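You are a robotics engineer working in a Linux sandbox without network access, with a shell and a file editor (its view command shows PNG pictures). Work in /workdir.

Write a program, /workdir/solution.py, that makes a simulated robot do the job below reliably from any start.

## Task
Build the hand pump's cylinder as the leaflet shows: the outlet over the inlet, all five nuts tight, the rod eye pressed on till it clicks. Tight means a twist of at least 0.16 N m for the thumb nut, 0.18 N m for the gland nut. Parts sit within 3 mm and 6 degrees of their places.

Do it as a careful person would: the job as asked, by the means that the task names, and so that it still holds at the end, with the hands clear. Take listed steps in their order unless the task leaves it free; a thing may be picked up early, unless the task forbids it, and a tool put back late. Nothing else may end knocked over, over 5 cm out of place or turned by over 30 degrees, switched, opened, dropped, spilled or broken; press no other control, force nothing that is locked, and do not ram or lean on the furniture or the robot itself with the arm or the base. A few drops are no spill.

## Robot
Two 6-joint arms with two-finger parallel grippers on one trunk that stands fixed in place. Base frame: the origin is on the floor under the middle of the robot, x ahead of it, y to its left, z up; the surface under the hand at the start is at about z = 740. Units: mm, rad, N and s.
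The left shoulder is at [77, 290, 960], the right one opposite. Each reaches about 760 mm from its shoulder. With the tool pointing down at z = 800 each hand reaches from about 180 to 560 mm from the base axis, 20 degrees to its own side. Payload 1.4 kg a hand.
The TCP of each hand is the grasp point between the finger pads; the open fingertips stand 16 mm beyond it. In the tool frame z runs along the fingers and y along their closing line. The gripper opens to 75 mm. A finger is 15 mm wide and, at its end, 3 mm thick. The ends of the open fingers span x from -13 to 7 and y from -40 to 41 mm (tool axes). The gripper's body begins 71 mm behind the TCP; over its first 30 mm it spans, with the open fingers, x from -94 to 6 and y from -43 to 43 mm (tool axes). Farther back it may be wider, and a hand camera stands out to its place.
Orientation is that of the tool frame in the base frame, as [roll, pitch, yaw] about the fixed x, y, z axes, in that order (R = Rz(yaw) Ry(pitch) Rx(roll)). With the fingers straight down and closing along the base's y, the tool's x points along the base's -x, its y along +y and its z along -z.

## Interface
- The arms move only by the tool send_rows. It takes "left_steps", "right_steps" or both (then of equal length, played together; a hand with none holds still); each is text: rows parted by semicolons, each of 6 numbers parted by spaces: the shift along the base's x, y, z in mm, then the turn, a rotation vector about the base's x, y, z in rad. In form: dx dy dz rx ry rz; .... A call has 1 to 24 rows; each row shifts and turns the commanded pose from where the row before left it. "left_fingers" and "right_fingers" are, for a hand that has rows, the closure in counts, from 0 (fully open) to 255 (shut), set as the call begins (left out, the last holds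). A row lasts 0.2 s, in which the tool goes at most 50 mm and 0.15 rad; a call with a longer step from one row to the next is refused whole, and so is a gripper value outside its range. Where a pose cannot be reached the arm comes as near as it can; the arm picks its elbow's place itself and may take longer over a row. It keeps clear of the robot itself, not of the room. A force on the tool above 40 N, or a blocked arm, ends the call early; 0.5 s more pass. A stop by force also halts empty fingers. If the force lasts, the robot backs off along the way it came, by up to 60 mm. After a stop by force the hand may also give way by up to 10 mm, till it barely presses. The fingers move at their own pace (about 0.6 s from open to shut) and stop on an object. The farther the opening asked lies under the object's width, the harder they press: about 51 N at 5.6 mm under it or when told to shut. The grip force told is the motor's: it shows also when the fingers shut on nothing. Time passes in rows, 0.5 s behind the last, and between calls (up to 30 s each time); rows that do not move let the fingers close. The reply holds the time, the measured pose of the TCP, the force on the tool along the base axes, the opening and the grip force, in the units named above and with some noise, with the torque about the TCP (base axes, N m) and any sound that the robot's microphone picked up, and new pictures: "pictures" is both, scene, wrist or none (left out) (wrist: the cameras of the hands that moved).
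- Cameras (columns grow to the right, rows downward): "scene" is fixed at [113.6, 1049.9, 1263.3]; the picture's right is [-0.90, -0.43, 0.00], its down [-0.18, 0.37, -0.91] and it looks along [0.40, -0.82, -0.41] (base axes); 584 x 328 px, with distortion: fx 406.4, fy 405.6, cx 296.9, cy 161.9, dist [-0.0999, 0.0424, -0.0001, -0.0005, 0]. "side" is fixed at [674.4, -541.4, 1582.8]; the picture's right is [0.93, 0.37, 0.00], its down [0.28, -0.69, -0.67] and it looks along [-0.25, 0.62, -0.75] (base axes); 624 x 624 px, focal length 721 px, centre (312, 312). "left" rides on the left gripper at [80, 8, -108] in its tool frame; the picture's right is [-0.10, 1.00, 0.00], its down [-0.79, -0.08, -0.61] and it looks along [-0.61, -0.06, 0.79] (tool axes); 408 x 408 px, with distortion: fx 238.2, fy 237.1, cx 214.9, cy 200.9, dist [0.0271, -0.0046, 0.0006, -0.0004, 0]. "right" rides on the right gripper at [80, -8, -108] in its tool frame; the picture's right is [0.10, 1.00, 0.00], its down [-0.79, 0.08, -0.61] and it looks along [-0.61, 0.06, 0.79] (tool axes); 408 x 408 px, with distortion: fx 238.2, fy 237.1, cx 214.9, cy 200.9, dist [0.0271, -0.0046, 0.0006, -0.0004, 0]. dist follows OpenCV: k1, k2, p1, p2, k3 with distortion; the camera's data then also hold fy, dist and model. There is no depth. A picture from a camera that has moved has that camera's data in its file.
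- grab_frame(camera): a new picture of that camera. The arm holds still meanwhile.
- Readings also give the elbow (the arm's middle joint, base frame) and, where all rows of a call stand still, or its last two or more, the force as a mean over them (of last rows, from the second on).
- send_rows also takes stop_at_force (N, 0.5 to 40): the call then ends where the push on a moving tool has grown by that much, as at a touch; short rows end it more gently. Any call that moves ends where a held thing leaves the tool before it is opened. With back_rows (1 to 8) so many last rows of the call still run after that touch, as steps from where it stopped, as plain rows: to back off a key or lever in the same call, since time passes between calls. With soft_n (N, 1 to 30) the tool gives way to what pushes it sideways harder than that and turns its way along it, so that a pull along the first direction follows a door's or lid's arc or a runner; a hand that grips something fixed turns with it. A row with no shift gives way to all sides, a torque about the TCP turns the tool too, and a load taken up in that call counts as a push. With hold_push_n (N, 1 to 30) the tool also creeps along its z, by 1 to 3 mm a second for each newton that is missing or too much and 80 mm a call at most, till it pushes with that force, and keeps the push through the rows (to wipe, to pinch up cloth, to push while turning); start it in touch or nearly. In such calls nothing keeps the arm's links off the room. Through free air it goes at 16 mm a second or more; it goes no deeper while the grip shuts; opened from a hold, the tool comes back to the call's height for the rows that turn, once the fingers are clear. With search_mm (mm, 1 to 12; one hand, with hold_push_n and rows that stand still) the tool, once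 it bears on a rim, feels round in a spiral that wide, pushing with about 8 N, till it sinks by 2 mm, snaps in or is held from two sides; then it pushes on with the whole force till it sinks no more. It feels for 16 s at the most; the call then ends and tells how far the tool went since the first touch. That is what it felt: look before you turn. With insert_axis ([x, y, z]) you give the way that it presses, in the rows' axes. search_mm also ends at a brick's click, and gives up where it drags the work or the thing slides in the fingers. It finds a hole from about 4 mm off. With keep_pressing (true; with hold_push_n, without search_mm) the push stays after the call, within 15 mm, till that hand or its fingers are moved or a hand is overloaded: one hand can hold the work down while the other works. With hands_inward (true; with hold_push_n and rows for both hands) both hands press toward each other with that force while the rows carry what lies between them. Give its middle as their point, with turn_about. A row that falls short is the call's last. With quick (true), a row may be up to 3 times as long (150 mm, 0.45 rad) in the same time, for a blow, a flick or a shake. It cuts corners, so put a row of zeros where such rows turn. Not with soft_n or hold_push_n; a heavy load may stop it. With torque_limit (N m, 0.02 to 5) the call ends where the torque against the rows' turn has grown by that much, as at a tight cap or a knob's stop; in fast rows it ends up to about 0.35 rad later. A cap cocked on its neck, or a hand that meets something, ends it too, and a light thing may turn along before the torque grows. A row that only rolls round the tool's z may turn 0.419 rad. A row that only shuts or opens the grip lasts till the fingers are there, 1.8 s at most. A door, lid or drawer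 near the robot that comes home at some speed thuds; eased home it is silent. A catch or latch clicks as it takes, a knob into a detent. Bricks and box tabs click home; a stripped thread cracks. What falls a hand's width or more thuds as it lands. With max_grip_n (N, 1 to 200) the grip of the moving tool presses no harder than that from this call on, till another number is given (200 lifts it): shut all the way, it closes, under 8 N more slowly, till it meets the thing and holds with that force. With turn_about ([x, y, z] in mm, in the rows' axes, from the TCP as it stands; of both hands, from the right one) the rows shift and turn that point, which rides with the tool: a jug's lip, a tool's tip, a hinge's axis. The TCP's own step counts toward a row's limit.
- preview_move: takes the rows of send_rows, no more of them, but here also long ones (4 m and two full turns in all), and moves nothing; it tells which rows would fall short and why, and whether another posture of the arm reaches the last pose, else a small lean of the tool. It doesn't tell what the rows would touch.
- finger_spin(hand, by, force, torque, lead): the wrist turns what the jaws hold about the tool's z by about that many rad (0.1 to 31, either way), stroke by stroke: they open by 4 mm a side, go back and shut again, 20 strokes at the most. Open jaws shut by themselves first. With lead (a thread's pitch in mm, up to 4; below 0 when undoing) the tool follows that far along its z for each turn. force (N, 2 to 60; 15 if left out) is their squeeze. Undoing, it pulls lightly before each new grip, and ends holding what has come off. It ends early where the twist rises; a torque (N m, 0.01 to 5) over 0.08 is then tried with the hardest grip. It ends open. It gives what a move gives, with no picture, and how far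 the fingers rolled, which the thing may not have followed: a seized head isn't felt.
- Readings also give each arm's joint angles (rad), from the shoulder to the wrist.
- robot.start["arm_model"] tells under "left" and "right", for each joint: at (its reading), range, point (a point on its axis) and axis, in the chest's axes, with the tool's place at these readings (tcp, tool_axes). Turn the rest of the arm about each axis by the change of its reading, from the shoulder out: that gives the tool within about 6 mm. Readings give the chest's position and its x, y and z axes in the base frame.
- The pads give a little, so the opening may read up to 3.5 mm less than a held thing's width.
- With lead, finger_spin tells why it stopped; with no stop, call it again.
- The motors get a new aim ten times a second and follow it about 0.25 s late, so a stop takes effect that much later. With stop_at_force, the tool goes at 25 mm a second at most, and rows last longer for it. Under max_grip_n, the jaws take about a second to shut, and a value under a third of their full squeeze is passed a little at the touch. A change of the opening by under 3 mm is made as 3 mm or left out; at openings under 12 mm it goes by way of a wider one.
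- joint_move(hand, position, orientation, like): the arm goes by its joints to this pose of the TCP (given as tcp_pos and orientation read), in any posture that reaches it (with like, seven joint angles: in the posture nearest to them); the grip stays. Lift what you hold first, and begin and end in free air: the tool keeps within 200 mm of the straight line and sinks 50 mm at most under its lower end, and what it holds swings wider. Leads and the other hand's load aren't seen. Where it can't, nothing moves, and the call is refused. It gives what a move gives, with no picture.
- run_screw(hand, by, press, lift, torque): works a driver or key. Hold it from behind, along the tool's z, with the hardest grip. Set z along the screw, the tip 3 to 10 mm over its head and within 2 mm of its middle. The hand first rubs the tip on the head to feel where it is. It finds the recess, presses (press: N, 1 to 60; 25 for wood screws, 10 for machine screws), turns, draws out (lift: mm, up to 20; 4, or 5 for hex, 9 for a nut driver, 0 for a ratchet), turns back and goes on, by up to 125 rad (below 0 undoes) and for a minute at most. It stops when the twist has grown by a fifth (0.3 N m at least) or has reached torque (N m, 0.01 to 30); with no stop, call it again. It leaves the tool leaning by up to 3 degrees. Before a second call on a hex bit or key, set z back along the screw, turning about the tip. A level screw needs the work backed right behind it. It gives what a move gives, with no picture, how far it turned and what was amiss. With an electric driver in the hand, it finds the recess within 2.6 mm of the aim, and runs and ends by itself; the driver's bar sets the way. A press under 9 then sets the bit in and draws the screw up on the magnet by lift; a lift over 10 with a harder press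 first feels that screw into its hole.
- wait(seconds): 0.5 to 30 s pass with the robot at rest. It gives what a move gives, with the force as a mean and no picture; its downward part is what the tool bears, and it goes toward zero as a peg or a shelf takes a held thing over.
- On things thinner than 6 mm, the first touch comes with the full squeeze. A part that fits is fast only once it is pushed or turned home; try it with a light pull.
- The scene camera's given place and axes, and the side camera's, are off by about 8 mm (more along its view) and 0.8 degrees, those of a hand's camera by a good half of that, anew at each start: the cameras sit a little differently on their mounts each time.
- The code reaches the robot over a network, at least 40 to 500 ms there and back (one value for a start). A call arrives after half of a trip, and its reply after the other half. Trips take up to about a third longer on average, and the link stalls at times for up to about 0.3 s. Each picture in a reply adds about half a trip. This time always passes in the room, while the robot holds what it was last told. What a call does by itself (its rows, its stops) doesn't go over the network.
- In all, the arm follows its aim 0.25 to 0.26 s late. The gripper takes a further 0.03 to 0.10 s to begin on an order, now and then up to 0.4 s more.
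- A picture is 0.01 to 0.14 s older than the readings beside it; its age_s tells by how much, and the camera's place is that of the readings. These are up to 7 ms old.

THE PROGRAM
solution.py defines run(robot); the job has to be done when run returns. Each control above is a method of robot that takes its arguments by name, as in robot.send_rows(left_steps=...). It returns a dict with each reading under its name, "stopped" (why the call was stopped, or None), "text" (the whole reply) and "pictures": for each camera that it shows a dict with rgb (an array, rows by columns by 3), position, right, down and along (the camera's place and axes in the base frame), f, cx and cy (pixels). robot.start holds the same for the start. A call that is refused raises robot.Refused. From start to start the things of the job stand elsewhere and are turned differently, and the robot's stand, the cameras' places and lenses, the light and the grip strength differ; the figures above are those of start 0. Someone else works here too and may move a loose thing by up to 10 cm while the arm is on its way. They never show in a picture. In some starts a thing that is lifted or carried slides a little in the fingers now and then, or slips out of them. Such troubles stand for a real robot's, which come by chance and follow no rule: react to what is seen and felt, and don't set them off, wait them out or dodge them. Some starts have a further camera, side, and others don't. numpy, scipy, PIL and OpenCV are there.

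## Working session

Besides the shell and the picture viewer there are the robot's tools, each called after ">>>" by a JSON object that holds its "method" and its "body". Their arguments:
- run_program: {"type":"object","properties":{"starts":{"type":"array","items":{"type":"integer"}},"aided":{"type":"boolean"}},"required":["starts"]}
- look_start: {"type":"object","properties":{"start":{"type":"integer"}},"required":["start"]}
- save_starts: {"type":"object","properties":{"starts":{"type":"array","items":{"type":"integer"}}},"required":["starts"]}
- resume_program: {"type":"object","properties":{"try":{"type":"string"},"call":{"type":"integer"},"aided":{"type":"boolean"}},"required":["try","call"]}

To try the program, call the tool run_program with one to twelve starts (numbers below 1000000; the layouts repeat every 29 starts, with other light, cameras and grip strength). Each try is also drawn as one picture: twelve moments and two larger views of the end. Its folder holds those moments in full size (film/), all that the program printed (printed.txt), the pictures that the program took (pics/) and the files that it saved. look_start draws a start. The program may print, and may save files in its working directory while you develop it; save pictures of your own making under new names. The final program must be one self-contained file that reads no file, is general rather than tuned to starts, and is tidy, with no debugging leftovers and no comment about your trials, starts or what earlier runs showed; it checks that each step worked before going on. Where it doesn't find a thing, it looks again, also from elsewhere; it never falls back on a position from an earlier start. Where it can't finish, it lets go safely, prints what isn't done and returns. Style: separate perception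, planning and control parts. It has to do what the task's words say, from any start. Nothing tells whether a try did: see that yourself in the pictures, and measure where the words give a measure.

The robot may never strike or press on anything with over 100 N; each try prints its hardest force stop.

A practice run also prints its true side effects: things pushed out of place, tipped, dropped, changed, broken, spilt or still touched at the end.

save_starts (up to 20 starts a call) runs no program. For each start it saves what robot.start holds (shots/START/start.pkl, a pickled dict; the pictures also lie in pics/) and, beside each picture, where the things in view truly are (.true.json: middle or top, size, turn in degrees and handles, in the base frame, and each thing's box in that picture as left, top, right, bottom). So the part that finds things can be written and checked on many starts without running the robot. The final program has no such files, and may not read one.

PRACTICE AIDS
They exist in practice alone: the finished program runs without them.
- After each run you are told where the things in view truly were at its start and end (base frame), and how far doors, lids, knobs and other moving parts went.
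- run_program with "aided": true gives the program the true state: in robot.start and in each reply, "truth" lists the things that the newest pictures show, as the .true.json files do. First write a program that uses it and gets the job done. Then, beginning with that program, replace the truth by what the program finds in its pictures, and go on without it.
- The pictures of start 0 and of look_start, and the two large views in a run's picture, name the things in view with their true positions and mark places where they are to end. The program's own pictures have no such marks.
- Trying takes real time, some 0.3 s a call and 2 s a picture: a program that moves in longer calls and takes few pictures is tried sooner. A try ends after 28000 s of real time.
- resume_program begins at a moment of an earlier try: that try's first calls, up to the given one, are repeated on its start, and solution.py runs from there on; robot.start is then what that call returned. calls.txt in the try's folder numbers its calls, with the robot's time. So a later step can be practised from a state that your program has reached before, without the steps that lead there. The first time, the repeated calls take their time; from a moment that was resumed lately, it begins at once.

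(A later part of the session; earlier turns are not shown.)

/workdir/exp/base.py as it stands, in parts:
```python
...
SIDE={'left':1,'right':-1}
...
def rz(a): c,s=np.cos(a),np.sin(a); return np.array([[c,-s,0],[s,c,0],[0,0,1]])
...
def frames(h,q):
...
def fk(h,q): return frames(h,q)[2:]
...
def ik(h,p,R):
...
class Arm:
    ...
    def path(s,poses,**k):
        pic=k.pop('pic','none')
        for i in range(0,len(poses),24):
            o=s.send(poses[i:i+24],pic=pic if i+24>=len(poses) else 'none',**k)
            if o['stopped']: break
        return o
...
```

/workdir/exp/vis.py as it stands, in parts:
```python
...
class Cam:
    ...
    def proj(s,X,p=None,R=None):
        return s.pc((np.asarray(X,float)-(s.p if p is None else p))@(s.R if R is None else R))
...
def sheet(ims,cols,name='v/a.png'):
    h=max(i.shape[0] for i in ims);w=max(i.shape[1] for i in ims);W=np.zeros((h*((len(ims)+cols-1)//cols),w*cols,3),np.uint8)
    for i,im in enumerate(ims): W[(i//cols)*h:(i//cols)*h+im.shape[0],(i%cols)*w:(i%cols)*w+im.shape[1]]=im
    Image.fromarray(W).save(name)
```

View /workdir/v/a.png

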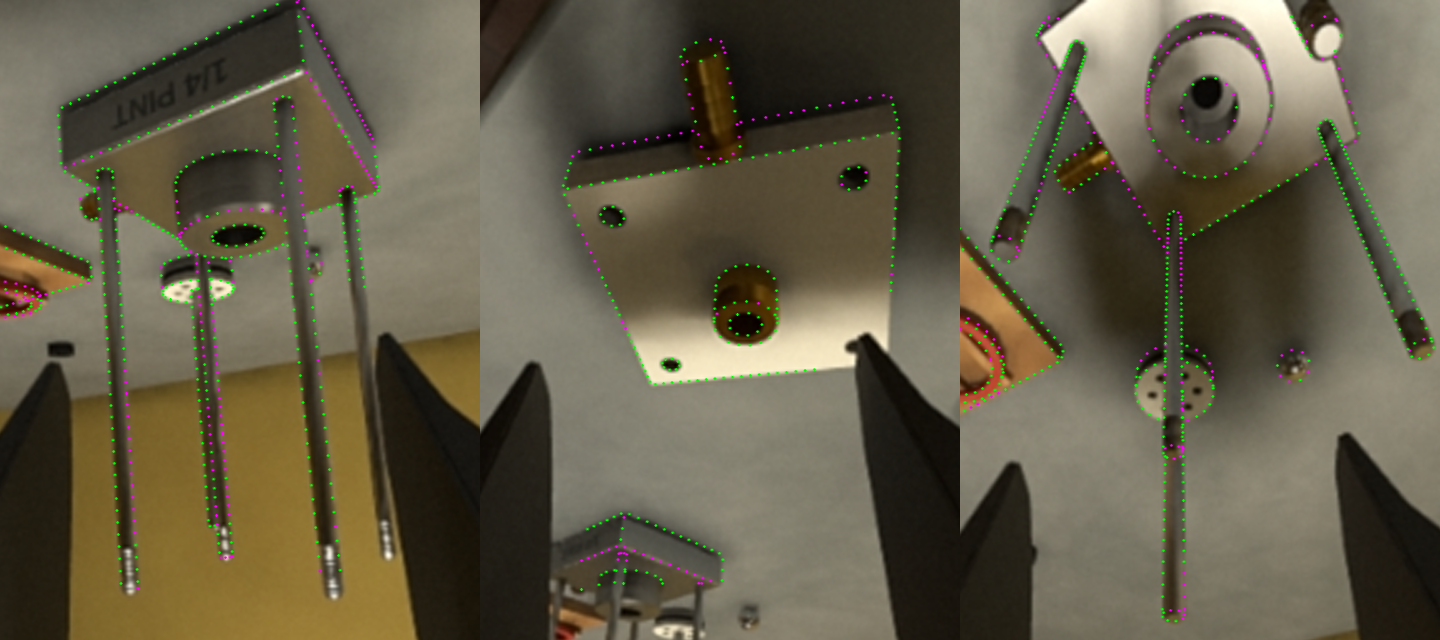

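```bash
cd /workdir; cat > exp/errmodel.py <<'E'
from edges import *
from scipy.optimize import least_squares
O=pickle.load(open('v/cams2.pkl','rb'))
MOUNT={}
for h in SIDE:
    L=[]
    for o in O:
        if o['h']==h:
            r=o['e']['o'];R=Rot.from_euler('xyz',r[h+'_orientation']).as_matrix();L.append((R.T@(o['cam'].p0-r[h+'_tcp_pos']),R.T@o['cam'].R0))
    MOUNT[h]=(np.mean([l[0] for l in L],0),Rot.from_matrix([l[1] for l in L]).mean().as_matrix())
    print(h,MOUNT[h][0],np.std([l[0] for l in L],0),Rot.from_matrix(MOUNT[h][1]).as_rotvec().round(4).tolist())
def grav(h,q):
    P,A,p,R=frames(h,q);M=[(2,1.47,(P[1]+P[2])/2),(3,.98,(P[2]+P[3])/2),(4,.47,P[3]*.3+P[4]*.7),(5,.4,P[4]+R[:,2]*20),(6,.7,P[4]+R[:,2]*80+R[:,0]*5)]
    return np.array([sum(A[j]@np.cross(c-P[j],[0,0,-9.81*m])/1000 for k,m,c in M if k>j) for j in range(6)])
groups={}
for o in O:
    h=o['h'];R=o['cam'].R0@MOUNT[h][1].T;o['q0']=ik(h,o['cam'].p0-R@MOUNT[h][0],R);o['g']=grav(h,o['q0']);o['dir']=np.tanh((ik(h,o['e']['p'],o['e']['R'])-o['q0'])/.005)
    o['L']=np.linalg.cholesky(np.linalg.inv(np.linalg.inv(o['H'])*2+np.diag([.3**2]*3+[.0006**2]*3))).T
    groups.setdefault((o['run'][-1],h),[]).append(o)
def pred(x,o,terms):
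    q=o['q0']+x[6:12]+sum(x[12+6*i:18+6*i]*f(o) for i,f in enumerate(terms));p,R=fk(o['h'],q);m,M=MOUNT[o['h']]
    return p+R@(m+x[:3]),R@Rot.from_rotvec(x[3:6]).as_matrix()@M
def err(x,o,terms):
    p,R=pred(x,o,terms);return np.r_[o['cam'].p-p,Rot.from_matrix(o['cam'].R@R.T).as_rotvec()]
if __name__=='__main__':
  T=dict(g=lambda o:o['g'],dir=lambda o:o['dir'],sg=lambda o:np.tanh(o['g']/.1),lin=lambda o:o['q0']-[0,.5,1.4,1.2,1.57,0],sin=lambda o:np.sin(o['q0']),cos=lambda o:np.cos(o['q0']))
  for names in ([],['g'],['g','dir'],['g','sg'],['g','lin'],['g','sg','dir']):
    terms=[T[n] for n in names];print('==',names)
    for key,G in groups.items():
        n=12+6*len(terms);pr=np.r_[[3]*3,[.01]*3,[.05]*6,[.02]*(n-12)]
        s=least_squares(lambda x:np.r_[np.concatenate([o['L']@err(x,o,terms) for o in G]),x/pr],np.zeros(n),loss='soft_l1',x_scale=pr)
        E=np.array([err(s.x,o,terms) for o in G]);m=np.median(abs(E),0)*1.48
        print(key,len(G),round(s.cost/len(G),1),m[:3].round(1),(m[3:]*1000).round(1),end=' ')
        if len(names)==1 or names==['g','sg','dir']: print('\n     ',s.x[:3].round(1),*[(v*1000).round(1) for v in np.split(s.x[3:],np.arange(3,n-3,6))],end='')
        print()
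E
time python3 exp/errmodel.py
```

```text
left [  79.47    7.83 -107.98] [0.53 0.18 0.44] [-0.4965, -0.5472, 1.6017]
right [  79.27   -8.98 -108.01] [0.2  0.19 0.17] [-0.5336, -0.4836, 1.4156]
== []
('0', 'left') 34 31.6 [1.8 5.5 4.3] [9.8 6.1 4.1] 
('0', 'right') 33 9.9 [4.1 1.8 1.5] [5.7 9.7 4. ] 
('4', 'left') 22 8.4 [3.4 2.7 2.4] [6.1 8.5 2.2] 
('4', 'right') 20 8.4 [1.5 1.5 1.6] [5.  6.1 3.9] 
('6', 'left') 22 20.9 [1.3 4.5 2.9] [5.2 2.2 2.8] 
('6', 'right') 22 8.0 [1.5 2.4 1.7] [3.5 3.2 4.1] 
== ['g']
('0', 'left') 34 28.8 [1.9 6.2 2.9] [7.5 5.6 4.5] 
      [ 2.3 -1.   6.9] [-0.8 -1.5  2.6] [-14.   81.4 -91.9  82.4 -27.7 -28.2] [ -0.   -1.7   3.   12.2 -82.5   4.4]
('0', 'right') 33 8.3 [1.7 1.8 1.2] [5.7 3.7 3. ] 
      [ 0.2  3.3 10.4] [-2.2 -5.1 -4.3] [ -0.8 -29.5  16.5 -28.1 -14.8 -26.1] [-0.   1.5  1.   4.5 30.4 -6.6]
('4', 'left') 22 7.8 [3.3 2.6 2.4] [5.9 9.2 2.4] 
      [ 6.2 -0.9 -5.2] [-1.3  2.7  0.8] [ -5.2 -35.3  33.8 -55.3 -14.1  17.6] [-0.   1.8  3.1 -2.3  0.5  9.2]
('4', 'right') 20 7.9 [2.2 2.2 1.8] [5.  6.5 3.8] 
      [-7.4  1.5 -0.7] [-2.9 -6.9 -2.2] [  4.7  21.6 -36.3  -7.3  28.8 -17.2] [ -0.   -0.2   8.3  -5.2 -18.5  -7. ]
('6', 'left') 22 18.6 [2.3 4.7 2. ] [4.8 4.6 2.7] 
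      [-2.7  4.2 -1.6] [-0.2 -5.8 -2.2] [ 20.5  77.1  15.9  63.6  47.2 -48.4] [  0.   -3.6 -15.1  36.1 -29.9   4. ]
('6', 'right') 22 7.5 [1.4 2.9 1.6] [3.8 3.5 4. ] 
      [ 3.7  7.  -0.3] [-1.7 -1.3 -3.9] [-7.1 24.   6.6 16.5 -3.5  7.8] [ 0.  -0.8 -4.  15.1 13.1 -5.4]
== ['g', 'dir']
('0', 'left') 34 27.0 [1.8 7.1 2.8] [8.1 7.7 2.9] 
('0', 'right') 33 6.7 [1.6 1.7 1.2] [6.  3.5 2.6] 
('4', 'left') 22 7.3 [3.5 2.6 2.6] [ 6.2 10.4  1.4] 
('4', 'right') 20 5.7 [1.8 1.7 2.2] [4.4 4.8 1.8] 
('6', 'left') 22 17.1 [1.8 4.9 1.8] [5.5 5.6 2.6] 
('6', 'right') 22 4.4 [1.3 3.  1.7] [3.6 3.2 2.1] 
== ['g', 'sg']
('0', 'left') 34 28.3 [1.7 6.  2.7] [6.5 6.2 4.5] 
('0', 'right') 33 7.8 [1.5 1.9 1. ] [4.7 4.1 3.8] 
('4', 'left') 22 7.4 [2.9 3.  2.2] [5.3 7.3 2.2] 
('4', 'right') 20 7.8 [1.9 2.  1.8] [4.9 5.8 4.4] 
('6', 'left') 22 18.5 [2.3 4.6 1.9] [5.3 4.8 3.2] 
('6', 'right') 22 7.1 [1.3 2.8 2. ] [4.1 3.4 5.2] 
== ['g', 'lin']
('0', 'left') 34 25.8 [2.  4.9 2.9] [ 8.7 10.2 13.7] 
('0', 'right') 33 7.8 [1.4 1.7 1.6] [5.8 3.9 4.8] 
('4', 'left') 22 6.9 [1.9 2.7 2. ] [5.4 6.3 3.3] 
('4', 'right') 20 7.4 [2.5 2.  2.1] [5.1 8.  4.5] 
('6', 'left') 22 14.8 [3.5 2.  2. ] [ 5.4  9.2 13.2] 
('6', 'right') 22 6.9 [1.7 2.8 1.5] [3.8 4.4 5.6] 
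== ['g', 'sg', 'dir']
('0', 'left') 34 26.3 [1.5 6.4 2.7] [6.6 7.5 3.2] 
      [ 2.2 -1.1  6.3] [-1.   0.4  2.6] [-14.8  69.7 -80.6  77.5 -29.2 -28.3] [ 0.  -1.3  2.9  3.9 36.8  1.4] [  0.    6.9  -7.2   5.3 -20.7  20.8] [-1.4 -4.2  0.  -0.8 -0.8 -2.3]
('0', 'right') 33 6.5 [1.5 1.7 1.1] [5.4 3.6 2. ] 
      [-0.4  3.6 10.4] [-2.5 -5.3 -4.4] [ -1.7 -30.7  16.2 -29.9 -14.4 -25.6] [  0.    1.8   1.4   3.3 -21.9  -1.6] [  0.   -4.3   2.5   0.7   7.1 -25.1] [-2.5 -1.  -0.7 -0.2 -0.7 -1.8]
('4', 'left') 22 6.8 [3.2 2.9 2.3] [5.4 8.6 1.1] 
      [ 6.5 -0.6 -7.3] [-0.8  2.3  0.4] [ -5.  -30.9  39.4 -63.2 -13.7  18.2] [  0.    2.    2.2 -26.   -9.8   1.6] [ 0.  -4.3  5.1  5.4  0.9 26. ] [-2.2 -0.3 -0.1 -0.3 -0.7 -1.1]
('4', 'right') 20 5.5 [1.8 1.7 2. ] [5.1 5.  1.9] 
      [-7.8  2.6  1.7] [-1.8 -6.5 -3.1] [  2.4  14.9 -34.6   0.1  29.  -17.5] [-0.   0.2  7.5 -7.5 -6.5  0.6] [ 0.   2.3 -4.7  1.8 -5.   6.1] [-4.4 -1.  -0.1 -1.3 -2.5 -0.7]
('6', 'left') 22 17.1 [2.  5.1 1.9] [6.  5.3 2.2] 
      [-3.8  4.1 -1.7] [-0.3 -4.6 -2.2] [ 19.6  68.7  -1.6  62.4  47.6 -47.1] [ -0.   -3.8 -11.2  35.4 -10.5  -0.9] [ -0.    6.8  -0.3  -0.4  -2.1 -10.2] [-4.4 -0.   0.1  0.7 -0.8 -1.5]
('6', 'right') 22 4.4 [1.3 3.1 1.7] [3.4 3.1 2.1] 
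      [3.2 7.6 3.4] [-2.6 -2.7 -4. ] [ -8.1  14.5 -19.7  31.8  -2.1   7.1] [  0.   -0.1  -0.7   8.1 -15.4   0.8] [-0.   2.2 -3.   1.   2.   8.7] [-3.7 -1.3 -0.3 -1.6 -2.7 -2. ]
real	0m45.858s
user	0m45.459s
sys	0m0.178s
```

```bash
cd /workdir; cat > exp/e2.py <<'E'
from errmodel import *
np.set_printoptions(precision=1,suppress=True,linewidth=170,formatter={'float':lambda v:f'{v:6.1f}'})
for key in [('0','left'),('0','right')]:
    print(key)
    for o in groups[key]:
        h=o['h'];m,M=MOUNT[h];R=o['cam'].R@M.T;p=o['cam'].p-R@m;p0,R0=fk(h,o['q0']);A=rz(-SIDE[h]*o['q0'][0])
        w=Rot.from_matrix(R@R0.T).as_rotvec()
        sd=np.sqrt(np.diag(np.linalg.inv(o['H']))[:3].sum())
        if sd<1: print(np.degrees(o['q0']).round().astype(int),(p-p0)@A,w@A*1000,(ik(h,p,R)-o['q0'])*1000,round(sd,1),round(o['q'],1))
E
python3 exp/e2.py | tail -n +3 | cut -c1-150 | awk 'NR<22 || NR>48'
```

```text
('0', 'left')
[ 41  13  92  75 100 -64] [  -5.6   11.5   -9.3] [ -16.2   78.4  -18.9] [ -40.2   42.7  -12.7   38.1  -12.6  -60.5] 1.0 0.7
[ -2  20  77  71  89 -38] [  -2.6   -1.7   -8.3] [ -22.6   76.3  -23.7] [  -5.2   62.5  -57.6   72.3  -26.9  -24.8] 1.0 0.7
[21 18 82 69 88 14] [  -3.3    4.6   -7.4] [ -11.8   82.4  -19.9] [ -16.8   68.8  -61.8   76.8  -16.9  -34.4] 0.9 0.7
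[ 6 10 96 61 92 53] [  -2.5   -2.2   -8.4] [ -21.5   78.5  -25.3] [  -4.5   67.5  -51.4   62.0  -26.4  -25.5] 0.7 0.6
[-21   9 130  34  75 -61] [  -4.5  -10.4   -8.3] [ -31.9   69.5  -17.3] [  17.6   63.6  -37.7   42.4  -32.3    3.4] 0.9 0.5
[  0   9 105  54  91   1] [  -3.1   -0.7   -7.2] [ -21.2   74.7  -14.2] [  -8.2   61.6  -44.5   57.7  -24.5  -18.4] 0.7 0.7
[-16  18 101  45  86 -14] [  -3.4   -6.1   -8.8] [ -26.9   79.7  -18.8] [   4.1   66.9  -59.5   73.0  -29.7   -8.0] 0.8 0.5
[-21   4 142 -14  74 -14] [   1.4  -10.4  -19.9] [  -8.3   74.4  -27.3] [  23.3   90.3  -50.8   33.7   -9.3    4.0] 0.6 0.5
[  0   9 101  58  89  -1] [  -2.8   -1.4   -7.0] [ -25.3   75.6  -18.5] [  -7.7   62.7  -46.3   60.0  -29.1  -21.7] 0.8 0.7
[22 58 23 81 89 -1] [ -17.4   -3.9  -18.3] [ -17.4  102.2  -35.4] [   1.8   24.3   22.1   56.4  -25.6  -28.0] 0.4 0.6
[ 19   5 109  39  89  -3] [  -2.5    4.2  -14.0] [  -4.5   83.1  -26.6] [ -17.1   71.1  -44.4   57.6  -21.7  -38.1] 0.7 0.7
[ 23   2 141 -13  90   0] [   1.5    8.2  -20.9] [   8.7   84.5  -28.2] [ -32.2   89.6  -56.7   52.6  -37.8  -48.2] 0.4 0.6
[ 20  17 159 -55  90  -1] [   4.3    5.8  -21.5] [  16.6   79.3  -23.1] [ -24.9   78.9  -71.2   72.1  -30.6  -41.0] 0.6 0.5
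('0', 'right')
[  6  21 126  11  90   0] [   5.3    3.3   -7.6] [   5.2  -28.8   31.1] [   5.2   21.7   16.9  -67.1  -14.5  -22.0] 0.5 0.6
[20 41 89 49 90  0] [   0.2    5.4   -8.3] [   2.4  -79.6   32.4] [  14.8  -53.7  121.3 -147.1   -2.8  -17.4] 0.6 0.5
[ 22  32 106  36  82 -48] [   0.4    4.4    0.2] [  22.5  -28.2   26.7] [   2.0  -21.2   33.1  -36.8  -25.2  -22.1] 0.9 0.3
[ 18  32 107  37 100  65] [   4.6    1.3  -10.3] [   7.8  -31.5   37.3] [   0.2   13.8   28.4  -79.8  -11.3  -36.6] 0.7 0.8
[ 11  32 105  20  91   1] [   5.5    4.6   -8.0] [   7.8  -30.1   37.0] [   5.9   15.7   19.9  -65.8  -19.4  -25.5] 0.6 0.6
[20 53 65 43 90  0] [   4.5    5.3   -8.5] [   2.1  -20.6   28.5] [   9.2   10.3   19.1  -50.0   -8.2  -17.6] 0.7 0.7
```

```bash
cd /workdir; cat > exp/e3.py <<'E'
from errmodel import *
def pred(x,o,terms):
    q=o['q0']+x[12:18]+sum(x[18+6*i:24+6*i]*f(o) for i,f in enumerate(terms));p,R=fk(o['h'],q);m,M=MOUNT[o['h']]
    B=Rot.from_rotvec(x[9:12]).as_matrix();c=np.array([60,300*SIDE[o['h']],960]);p=B@(p-c)+c+x[6:9];R=B@R
    return p+R@(m+x[:3]),R@Rot.from_rotvec(x[3:6]).as_matrix()@M
def err(x,o,terms):
    p,R=pred(x,o,terms);return np.r_[o['cam'].p-p,Rot.from_matrix(o['cam'].R@R.T).as_rotvec()]
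T=dict(g=lambda o:o['g'],dir=lambda o:o['dir'],sg=lambda o:np.tanh(o['g']/.1),lin=lambda o:o['q0']-[0,.5,1.4,1.2,1.57,0],sin=lambda o:np.sin(o['q0']),cos=lambda o:np.cos(o['q0']))
if __name__=='__main__':
  for names in ([],['g'],['g','dir'],['g','dir','lin']):
    terms=[T[n] for n in names];print('==',names)
    for key,G in groups.items():
        n=18+6*len(terms);pr=np.r_[[3]*3,[.01]*3,[30]*3,[.01]*3,[.05]*6,[.02]*(n-18)]
        s=least_squares(lambda x:np.r_[np.concatenate([o['L']@err(x,o,terms) for o in G]),x/pr],np.zeros(n),loss='soft_l1',x_scale=pr)
        E=np.array([err(s.x,o,terms) for o in G]);m=np.median(abs(E),0)*1.48
        print(key,len(G),round(s.cost/len(G),1),m[:3].round(1),(m[3:]*1000).round(1),end=' ')
        if names==['g','dir']: print('\n     ',s.x[:3].round(1),(s.x[3:6]*1000).round(1),s.x[6:9].round(1),*[(v*1000).round(1) for v in np.split(s.x[9:],np.arange(3,n-9,6))],end='')
        print()
E
python3 exp/e3.py | tail -n +3
```

```text
== []
('0', 'left') 34 11.0 [1.3 1.3 0.8] [3.1 4.9 4.2] 
('0', 'right') 33 7.2 [1.1 1.4 1.2] [3.6 3.5 4.6] 
('4', 'left') 22 4.3 [0.7 0.9 1. ] [3.1 2.9 2.3] 
('4', 'right') 20 4.8 [0.9 2.  1. ] [3.3 2.4 4.9] 
('6', 'left') 22 3.9 [0.7 0.7 0.6] [2.9 2.2 2.5] 
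('6', 'right') 22 5.3 [1.4 2.4 0.9] [4.1 4.3 3.8] 
== ['g']
('0', 'left') 34 10.0 [1.3 1.1 1. ] [2.6 3.8 4.4] 
('0', 'right') 33 6.7 [0.7 1.1 0.8] [3.1 2.  4.6] 
('4', 'left') 22 3.9 [0.8 0.8 0.9] [2.4 3.1 2.5] 
('4', 'right') 20 4.6 [0.7 1.4 1.3] [3.4 1.8 4.8] 
('6', 'left') 22 3.2 [0.7 0.7 0.5] [1.5 1.2 2.6] 
('6', 'right') 22 5.1 [1.9 1.2 0.7] [3.  2.8 4.3] 
== ['g', 'dir']
('0', 'left') 34 8.0 [0.9 1.  0.8] [1.7 3.3 3.3] 
      [ 1.8 -0.8  4.4] [-0.5 -0.6  2. ] [18.5  0.6 -3.6] [ -0.2 -26.7   0.3] [ -6.3   9.2   4.4  74.2 -28.  -21.3] [-0.   2.2  0.2  4.9 19.9  0.4] [-2.7 -3.4 -1.1 -1.2 -1.4 -2. ]
('0', 'right') 33 4.4 [0.5 0.8 0.7] [2.2 1.4 1.2] 
      [-0.8  3.3 10. ] [-3.3 -2.9 -4.3] [-6.6 -0.1 -0.8] [ -0.4 -12.4  -0.2] [ -6.    6.5  -5.5 -22.9 -16.2 -28.1] [ 0.   0.6  0.3  4.8 14.3 -6.8] [-3.3 -0.7 -0.4 -0.2 -1.6 -1.6]
('4', 'left') 22 2.7 [0.7 0.5 0.8] [1.8 2.7 1.5] 
      [ 7.4 -0.4  1.2] [0.5 0.8 0. ] [-6.9  1.4  0.1] [  3.2 -24.1   0.2] [ -4.3  14.5   6.5 -38.3 -16.4  19.5] [-0.   0.5  0.5  6.9 16.3 15.4] [-3.3 -0.  -0.1 -0.1 -1.2 -1.5]
('4', 'right') 20 1.1 [0.4 0.9 0.8] [2.9 2.5 1.4] 
      [-7.2  1.7  2.3] [-3.  -7.8 -2.3] [ 6.6  2.  -6.5] [  0.5 -20.8   0.2] [  5.7   1.1 -10.8  16.7  22.7 -13.4] [ 0.   1.   4.1 -1.5  1.2  0.5] [-4.1 -0.4  0.  -0.8 -2.1 -1. ]
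('6', 'left') 22 2.1 [0.4 0.6 0.4] [1.  1.2 1.9] 
      [-5.1  3.9 -3.3] [-1.  -4.3 -2. ] [13.9 -6.6 -3.7] [ -1.1 -21.7  -0.4] [ 10.2  10.6   3.6  62.4  44.2 -57.3] [-0.   0.3 -0.5 15.5 29.4 -1.8] [-1.9 -0.  -0.1 -1.2 -1.1 -2. ]
('6', 'right') 22 1.9 [1.2 0.8 0.7] [2.  2.6 1.5] 
      [2.8 7.8 0.5] [-1.3 -1.6 -3.7] [ 6.2 -1.1 -6.1] [-0.5 -4.3 -0. ] [ -1.  -10.2 -12.6  35.3  -5.7  13.3] [0.  0.8 0.9 6.  6.3 0.2] [-3.9 -0.6  0.  -0.9 -2.6 -2. ]
== ['g', 'dir', 'lin']
('0', 'left') 34 7.6 [1.1 0.8 1. ] [1.8 3.4 2.5] 
('0', 'right') 33 4.4 [0.5 0.8 0.6] [2.4 1.3 1.1] 
('4', 'left') 22 2.5 [0.8 0.4 0.7] [1.9 2.7 0.8] 
('4', 'right') 20 1.1 [0.4 0.9 0.8] [2.8 2.3 1.4] 
('6', 'left') 22 1.8 [0.6 0.6 0.4] [1.1 1.7 1. ] 
('6', 'right') 22 1.8 [1.3 0.7 0.7] [1.9 2.4 1.2] 
```

```bash
cd /workdir; cat > exp/e4.py <<'E'
from errmodel import *
import sys
BL={'mount':([3]*3+[.01]*3),'off':[.05]*6,'t':[30]*3,'rp':[.02]*3,'ro':[.02]*3,'rb':[.02]*3,'g':[.02]*6,'dir':[.003]*6,'sg':[.01]*6,'aff':[.02]*9,'lin':[.01]*6,'len':[2]*5}
def pred(x,o):
    z=lambda k:x.get(k,np.zeros(len(BL[k])))
    q=o['q0']+z('off')+z('g')*o['g']+z('dir')*o['dir']+z('sg')*np.tanh(o['g']/.1)+z('lin')*(o['q0']-[0,.5,1.4,1.2,1.57,0]);P,A,p,R=frames(o['h'],q);m,M=MOUNT[o['h']]
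    if 'len' in x:
        D=np.diff(np.r_[P[:5],[p]],axis=0);p=p+z('len')@(D/np.linalg.norm(D,axis=1)[:,None])
    c=np.array([60,300*SIDE[o['h']],960]);p=p+np.cross(z('rp')+z('rb'),p-c)+z('t')+z('aff').reshape(3,3)@(p-c);w=z('ro')+z('rb');R=Rot.from_rotvec(w).as_matrix()@R
    return p+R@(m+z('mount')[:3]),R@Rot.from_rotvec(z('mount')[3:]).as_matrix()@M
def err(x,o):
    p,R=pred(x,o);return np.r_[o['cam'].p-p,Rot.from_matrix(o['cam'].R@R.T).as_rotvec()]
for key in groups: groups[key]=[o for o in groups[key] if o['q']>.55]
def fit(names,show):
    print('==',names,end=' ');pr=np.concatenate([BL[n] for n in names]);ix=np.cumsum([len(BL[n]) for n in names])[:-1];un=lambda x:dict(zip(names,np.split(x,ix)))
    for key,G in groups.items():
        s=least_squares(lambda x:np.r_[np.concatenate([o['L']@err(un(x),o) for o in G]),x/pr],np.zeros(len(pr)),loss='soft_l1',x_scale=pr,max_nfev=12)
        if show: print('\n ',key,end=' ')
        print(round(s.cost/len(G),2),end=' ')
        if show: print(*[f"{k}{(v*(1 if k in('t','len') else 1000)).round(0)}" for k,v in un(s.x).items() if k in show],end='')
    print()
B=['mount','off','t','g','dir']
fit(B,[]);fit(B+['rb'],['rb','t','off']);fit(B+['rp'],[]);fit(B+['ro'],[]);fit(B+['rp','ro'],['rp','ro']);fit(B+['aff'],['aff']);fit(B+['rb','len'],['len']);fit(B+['rb','sg'],['sg','g'])
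E
python3 exp/e4.py | tail -n +3
```

```text
== ['mount', 'off', 't', 'g', 'dir'] 14.38 3.81 6.71 4.21 12.26 12.51 
== ['mount', 'off', 't', 'g', 'dir', 'rb'] 
  ('0', 'left') 7.28 off[ -9.  -1.   5.  74. -30. -26.] t[20. -1. -7.] rb[  3. -20.   1.]
  ('0', 'right') 2.37 off[ -7.   8.  -5. -21. -16. -28.] t[-7. -0. -1.] rb[ -1. -13.   0.]
  ('4', 'left') 4.96 off[ -9.  16.  -4. -29. -20.  15.] t[-8.  1. -4.] rb[  4. -23.   1.]
  ('4', 'right') 3.56 off[  6.   4.   5.   4.  21. -13.] t[ 6.  3. -3.] rb[ -9. -10.   1.]
  ('6', 'left') 5.48 off[  6.  -0.   4.  22.  41. -60.] t[15. -7. 10.] rb[  2. -12.  -1.]
  ('6', 'right') 14.28 off[-0. -2.  1.  5. -6. 10.] t[1. 1. 2.] rb[-2. -1. -0.]
== ['mount', 'off', 't', 'g', 'dir', 'rp'] 12.76 3.2 6.49 4.95 9.92 14.49 
== ['mount', 'off', 't', 'g', 'dir', 'ro'] 8.42 2.52 4.49 8.51 13.67 14.1 
== ['mount', 'off', 't', 'g', 'dir', 'rp', 'ro'] 
  ('0', 'left') 13.83 rp[ 2. -4.  0.] ro[ 1. -4. -0.]
  ('0', 'right') 2.34 rp[-3. -7. -1.] ro[ -2. -12.   0.]
  ('4', 'left') 3.69 rp[ 5. -3. -0.] ro[  4. -23.   1.]
  ('4', 'right') 8.45 rp[-2. -1. -0.] ro[-7. -5.  2.]
  ('6', 'left') 13.03 rp[ 0. -2.  3.] ro[ 2. -1. -5.]
  ('6', 'right') 14.11 rp[ 0. -0.  0.] ro[-2. -1. -0.]
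== ['mount', 'off', 't', 'g', 'dir', 'aff'] 
  ('0', 'left') 14.5 aff[ 1. -1. -3. -1. -3.  0.  2.  3.  1.]
  ('0', 'right') 2.91 aff[ 1. -8.  3.  4. -7.  3.  2. -9.  3.]
  ('4', 'left') 7.58 aff[-1.  9.  2.  7. -8. -1. -2.  8.  1.]
  ('4', 'right') 6.81 aff[-0.  1. -1.  2. -5.  0.  1. -4. -0.]
  ('6', 'left') 5.35 aff[ -2.  -2.  -3.  -4. -12.  -2.   4.   6.   1.]
  ('6', 'right') 14.39 aff[-1. -1. -0. -0. -0. -0.  0.  0.  0.]
== ['mount', 'off', 't', 'g', 'dir', 'rb', 'len'] 
  ('0', 'left') 7.25 len[-0. -0. -0.  0.  0.]
  ('0', 'right') 2.33 len[-1. -0.  1. -0.  1.]
  ('4', 'left') 4.93 len[-0. -0. -0.  0.  1.]
  ('4', 'right') 2.88 len[-0. -0. -0.  0. -0.]
  ('6', 'left') 5.44 len[ 0.  0.  0. -0. -1.]
  ('6', 'right') 14.28 len[-0. -0. -0. -0.  0.]
== ['mount', 'off', 't', 'g', 'dir', 'rb', 'sg'] 
  ('0', 'left') 10.14 g[-0.  1.  6. -1.  1.  0.] sg[ 0. -0.  0.  2.  1.  0.]
  ('0', 'right') 2.14 g[ -0.   1.  -0.   5. -19.  -3.] sg[-0.  0. -0.  1.  6. -8.]
  ('4', 'left') 3.83 g[ 0.  1.  2.  3. -1.  1.] sg[-0.  0. -0. -1.  0.  1.]
  ('4', 'right') 4.47 g[ 0.  0.  2. -0.  2. -0.] sg[ 0.  0.  0.  1.  2. -0.]
  ('6', 'left') 10.83 g[ 0. -0.  6.  1.  1.  0.] sg[-0.  0.  0.  0.  1.  0.]
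  ('6', 'right') 14.19 g[ 0.  0.  3.  2.  0. -0.] sg[-0. -0.  0.  1.  0. -0.]
```

```bash
cd /workdir; python3 - <<'E'
s=open('exp/e4.py').read()
i=s.index('def fit(')
s=s[:i]+'''def solve(names,G):
    pr=np.concatenate([BL[n] for n in names]);ix=np.cumsum([len(BL[n]) for n in names])[:-1];un=lambda x:dict(zip(names,np.split(x*pr,ix)))
    f=lambda x:np.array([o['L']@err(un(x),o) for o in G]);x=np.zeros(len(pr))
    for it in range(2):
        r=f(x);J=np.stack([(f(x+e*1e-3)-r)/1e-3 for e in np.eye(len(x))],-1);d=0*x;w=np.ones(len(G))
        for k in range(15):
            d=-np.linalg.solve(np.einsum('n,nij,nik->jk',w,J,J)+np.eye(len(x)),np.einsum('n,nij,ni->j',w,J,r)+x);c=((r+J@d)**2).sum(1);w=1/(1+c/10)
        x=x+d
    return un(x),np.mean(10*np.log1p(c/10))
def fit(names,show):
    print('==',names[5:],end=' ')
    for key,G in groups.items():
        x,c=solve(names,G)
        if show: print('\\n ',key,end=' ')
        print(round(c,2),end=' ')
        if show: print(*[f"{k}{(v*(1 if k in('t','len') else 1000)).round(0)}" for k,v in x.items() if k in show],end='')
    print()
B=['mount','off','t','g','dir']
if __name__=='__main__':
  fit(B,[]);fit(B+['rb'],['rb','t','off']);fit(B+['rp'],[]);fit(B+['ro'],[]);fit(B+['rp','ro'],['rp','ro']);fit(B+['aff'],[]);fit(B+['rb','len'],[]);fit(B+['rb','sg'],['sg','g']);fit(B+['rb','lin'],[])
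'''
open('exp/e4.py','w').write(s)
E
python3 exp/e4.py | tail -n +3
```

```text
== [] 14.11 7.43 10.56 5.92 7.72 3.37 
== ['rb'] 
  ('0', 'left') 7.95 off[ -8.  14.   1.  73. -28. -24.] t[19. -0. -3.] rb[  1. -27.   1.]
  ('0', 'right') 4.69 off[ -7.   5.  -3. -20. -16. -27.] t[-6. -0. -4.] rb[ -1. -12.   1.]
  ('4', 'left') 3.95 off[ -5.  14.   5. -37. -17.  19.] t[-7.  1. -1.] rb[  3. -26.   0.]
  ('4', 'right') 1.88 off[  5.   1.  -9.  15.  23. -14.] t[ 7.  2. -6.] rb[  1. -21.   1.]
  ('6', 'left') 3.98 off[  9.  10.   8.  62.  44. -59.] t[14. -7. -4.] rb[ -1. -21.  -1.]
  ('6', 'right') 3.07 off[ 1. -9. -9. 32. -5. 20.] t[ 6. -2. -6.] rb[ 0. -5. -0.]
== ['rp'] 13.17 6.2 9.72 3.97 7.16 3.24 
== ['ro'] 9.78 5.08 5.34 2.04 4.67 3.05 
== ['rp', 'ro'] 
  ('0', 'left') 7.76 rp[  3. -26.   1.] ro[  0. -27.  -2.]
  ('0', 'right') 4.61 rp[-2. -7. -0.] ro[ -2. -12.   0.]
  ('4', 'left') 3.91 rp[  4. -20.   1.] ro[  4. -26.  -0.]
  ('4', 'right') 1.75 rp[ -2. -11.  -2.] ro[ -1. -20.   3.]
  ('6', 'left') 3.92 rp[ -2. -23.   1.] ro[ -0. -21.  -4.]
  ('6', 'right') 3.03 rp[-0. -3. -2.] ro[-1. -5.  2.]
== ['aff'] 12.48 5.68 9.36 3.5 7.01 2.88 
== ['rb', 'len'] 7.82 4.57 3.84 1.78 3.93 2.93 
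== ['rb', 'sg'] 
  ('0', 'left') 7.22 g[ 0.  1.  0.  4. -5. -1.] sg[ 0.  1.  0.  3.  4. -3.]
  ('0', 'right') 4.15 g[  0.   1.  -1.   2. -20.  -2.] sg[ 0.  0. -0.  1.  6. -5.]
  ('4', 'left') 3.6 g[ 0.  1.  0.  5. -4.  5.] sg[ 0.  1.  0.  1.  3. 12.]
  ('4', 'right') 1.67 g[  0.   1.   3.  -2. -10.  -0.] sg[ 0.  0.  0.  1.  2. -1.]
  ('6', 'left') 3.93 g[ 0.  0. -1. 11. 16. -1.] sg[ 0.  0.  1.  2.  2. -3.]
  ('6', 'right') 2.48 g[  0.   1.  -1.   2. -19.  -1.] sg[ 0. -0.  0.  2.  5. -2.]
== ['rb', 'lin'] 7.7 4.59 3.51 1.86 3.44 2.91 
```

```bash
cd /workdir; cat > exp/e5.py <<'E'
from e4 import *
X={k:solve(B+['rb'],G)[0] for k,G in groups.items()};pickle.dump((X,MOUNT),open('v/err.pkl','wb'))
d=pickle.load(open('runs/005_start0/log.pkl','rb'))['log']
def ob(o,h):
    q=ik(h,np.array(o[h+'_tcp_pos']),Rot.from_euler('xyz',o[h+'_orientation']).as_matrix());return dict(h=h,q0=q,g=grav(h,q),dir=np.zeros(6))
ims=[]
for i,plane,off in [(23,'x',0),(19,'y',0),(17,'y',0)]:
    o=d[i]['o'];c=Cam(o['pictures']['right']);c.p,c.R=pred(X[('0','right')],ob(o,'right'))
    x=dict(X[('0','left')]);x['mount']=np.zeros(6);p,R=pred(x,ob(o,'left'));R=R@MOUNT['left'][1].T;p=p-R@MOUNT['left'][0]
    a,z=np.meshgrid(np.arange(-110,100,.4) if plane=='x' else np.arange(-80,80,.4),np.arange(-220,30,.4))
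    P=np.stack([a,0*a+off,z] if plane=='x' else [0*a+off,a,z],-1);uv=c.proj(P@R.T+p).astype(np.float32)
    print(i,(c.p-p)@R)
    im=cv2.remap(((c.rgb/255.)**.5*255).astype(np.uint8),uv[...,0],uv[...,1],cv2.INTER_CUBIC)
    for v in range(-220,101,20):
        j=np.argmin(abs(a[0]-v));k=np.argmin(abs(z[:,0]-v))
        im[::4,j]=(0,255,255) if v else (255,0,0);im[k,::4]=(0,255,255) if v else (255,0,0)
        cv2.putText(im,str(v),(j,620),0,.35,(255,255,255));cv2.putText(im,str(v),(2,k),0,.35,(255,255,255))
    ims.append(im)
Image.fromarray(np.hstack(ims)).save('v/a.png')
E
python3 exp/e5.py | tail -3
```

```text
23 [ -18.98 -277.63  -34.38]
19 [-281.44    8.21  -45.99]
17 [-281.86    7.59  -46.4 ]
```

View /workdir/v/a.png

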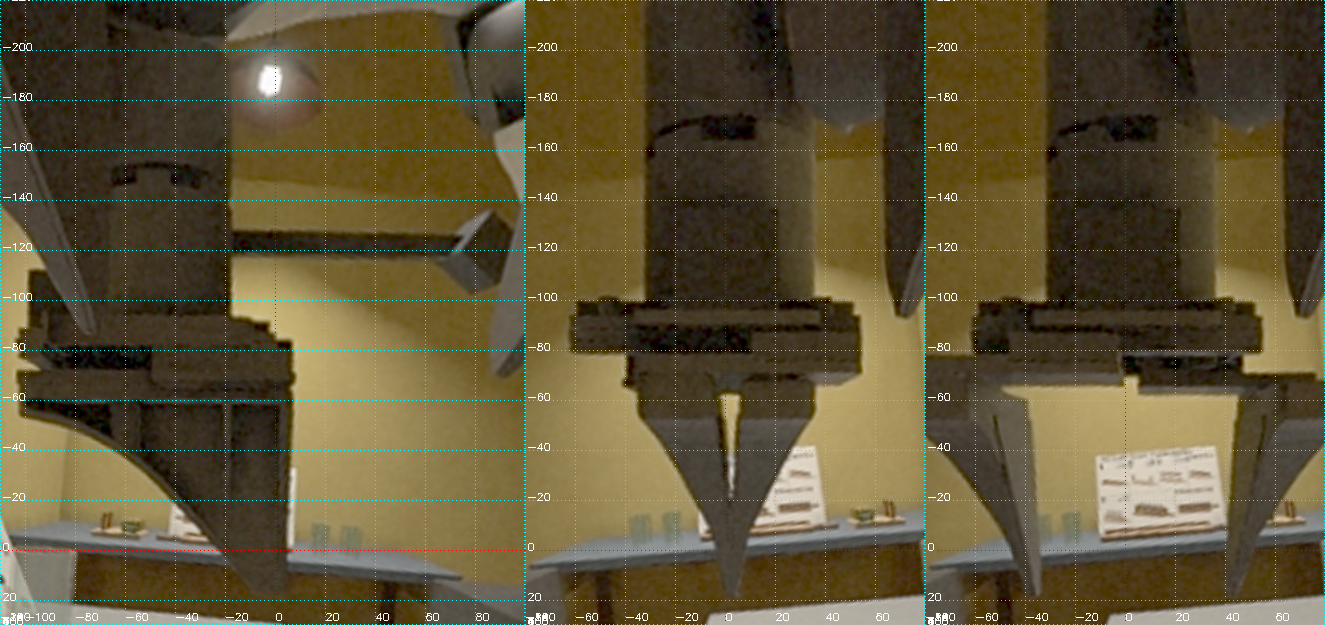

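```bash
cd /workdir; python3 - <<'E'
import sys; sys.path.insert(0,'exp')
from vis import *
d=pickle.load(open('runs/005_start0/log.pkl','rb'))['log']
print([(i,d[i]['h'],d[i]['o'][d[i]['h']+'_grip_width']) for i in range(12)])
def im(i,x0,x1):
    a=((list(d[i]['o']['pictures'].values())[0]['rgb']/255.)**.45*255).astype(np.uint8)
    return cv2.resize(a[160:350,x0:x1],None,fx=2.4,fy=2.4,interpolation=cv2.INTER_CUBIC)
sheet([im(1,60,370),im(5,60,370),im(9,60,370),im(4,60,370)],2)
E
```

```text
[(0, 'left', 57.0), (1, 'right', 57.0), (2, 'left', 40.0), (3, 'right', 40.0), (4, 'left', 21.9), (5, 'right', 21.9), (6, 'left', 10.0), (7, 'right', 10.0), (8, 'left', 0.0), (9, 'right', 0.0), (10, 'left', 75.1), (11, 'right', 74.8)]
```

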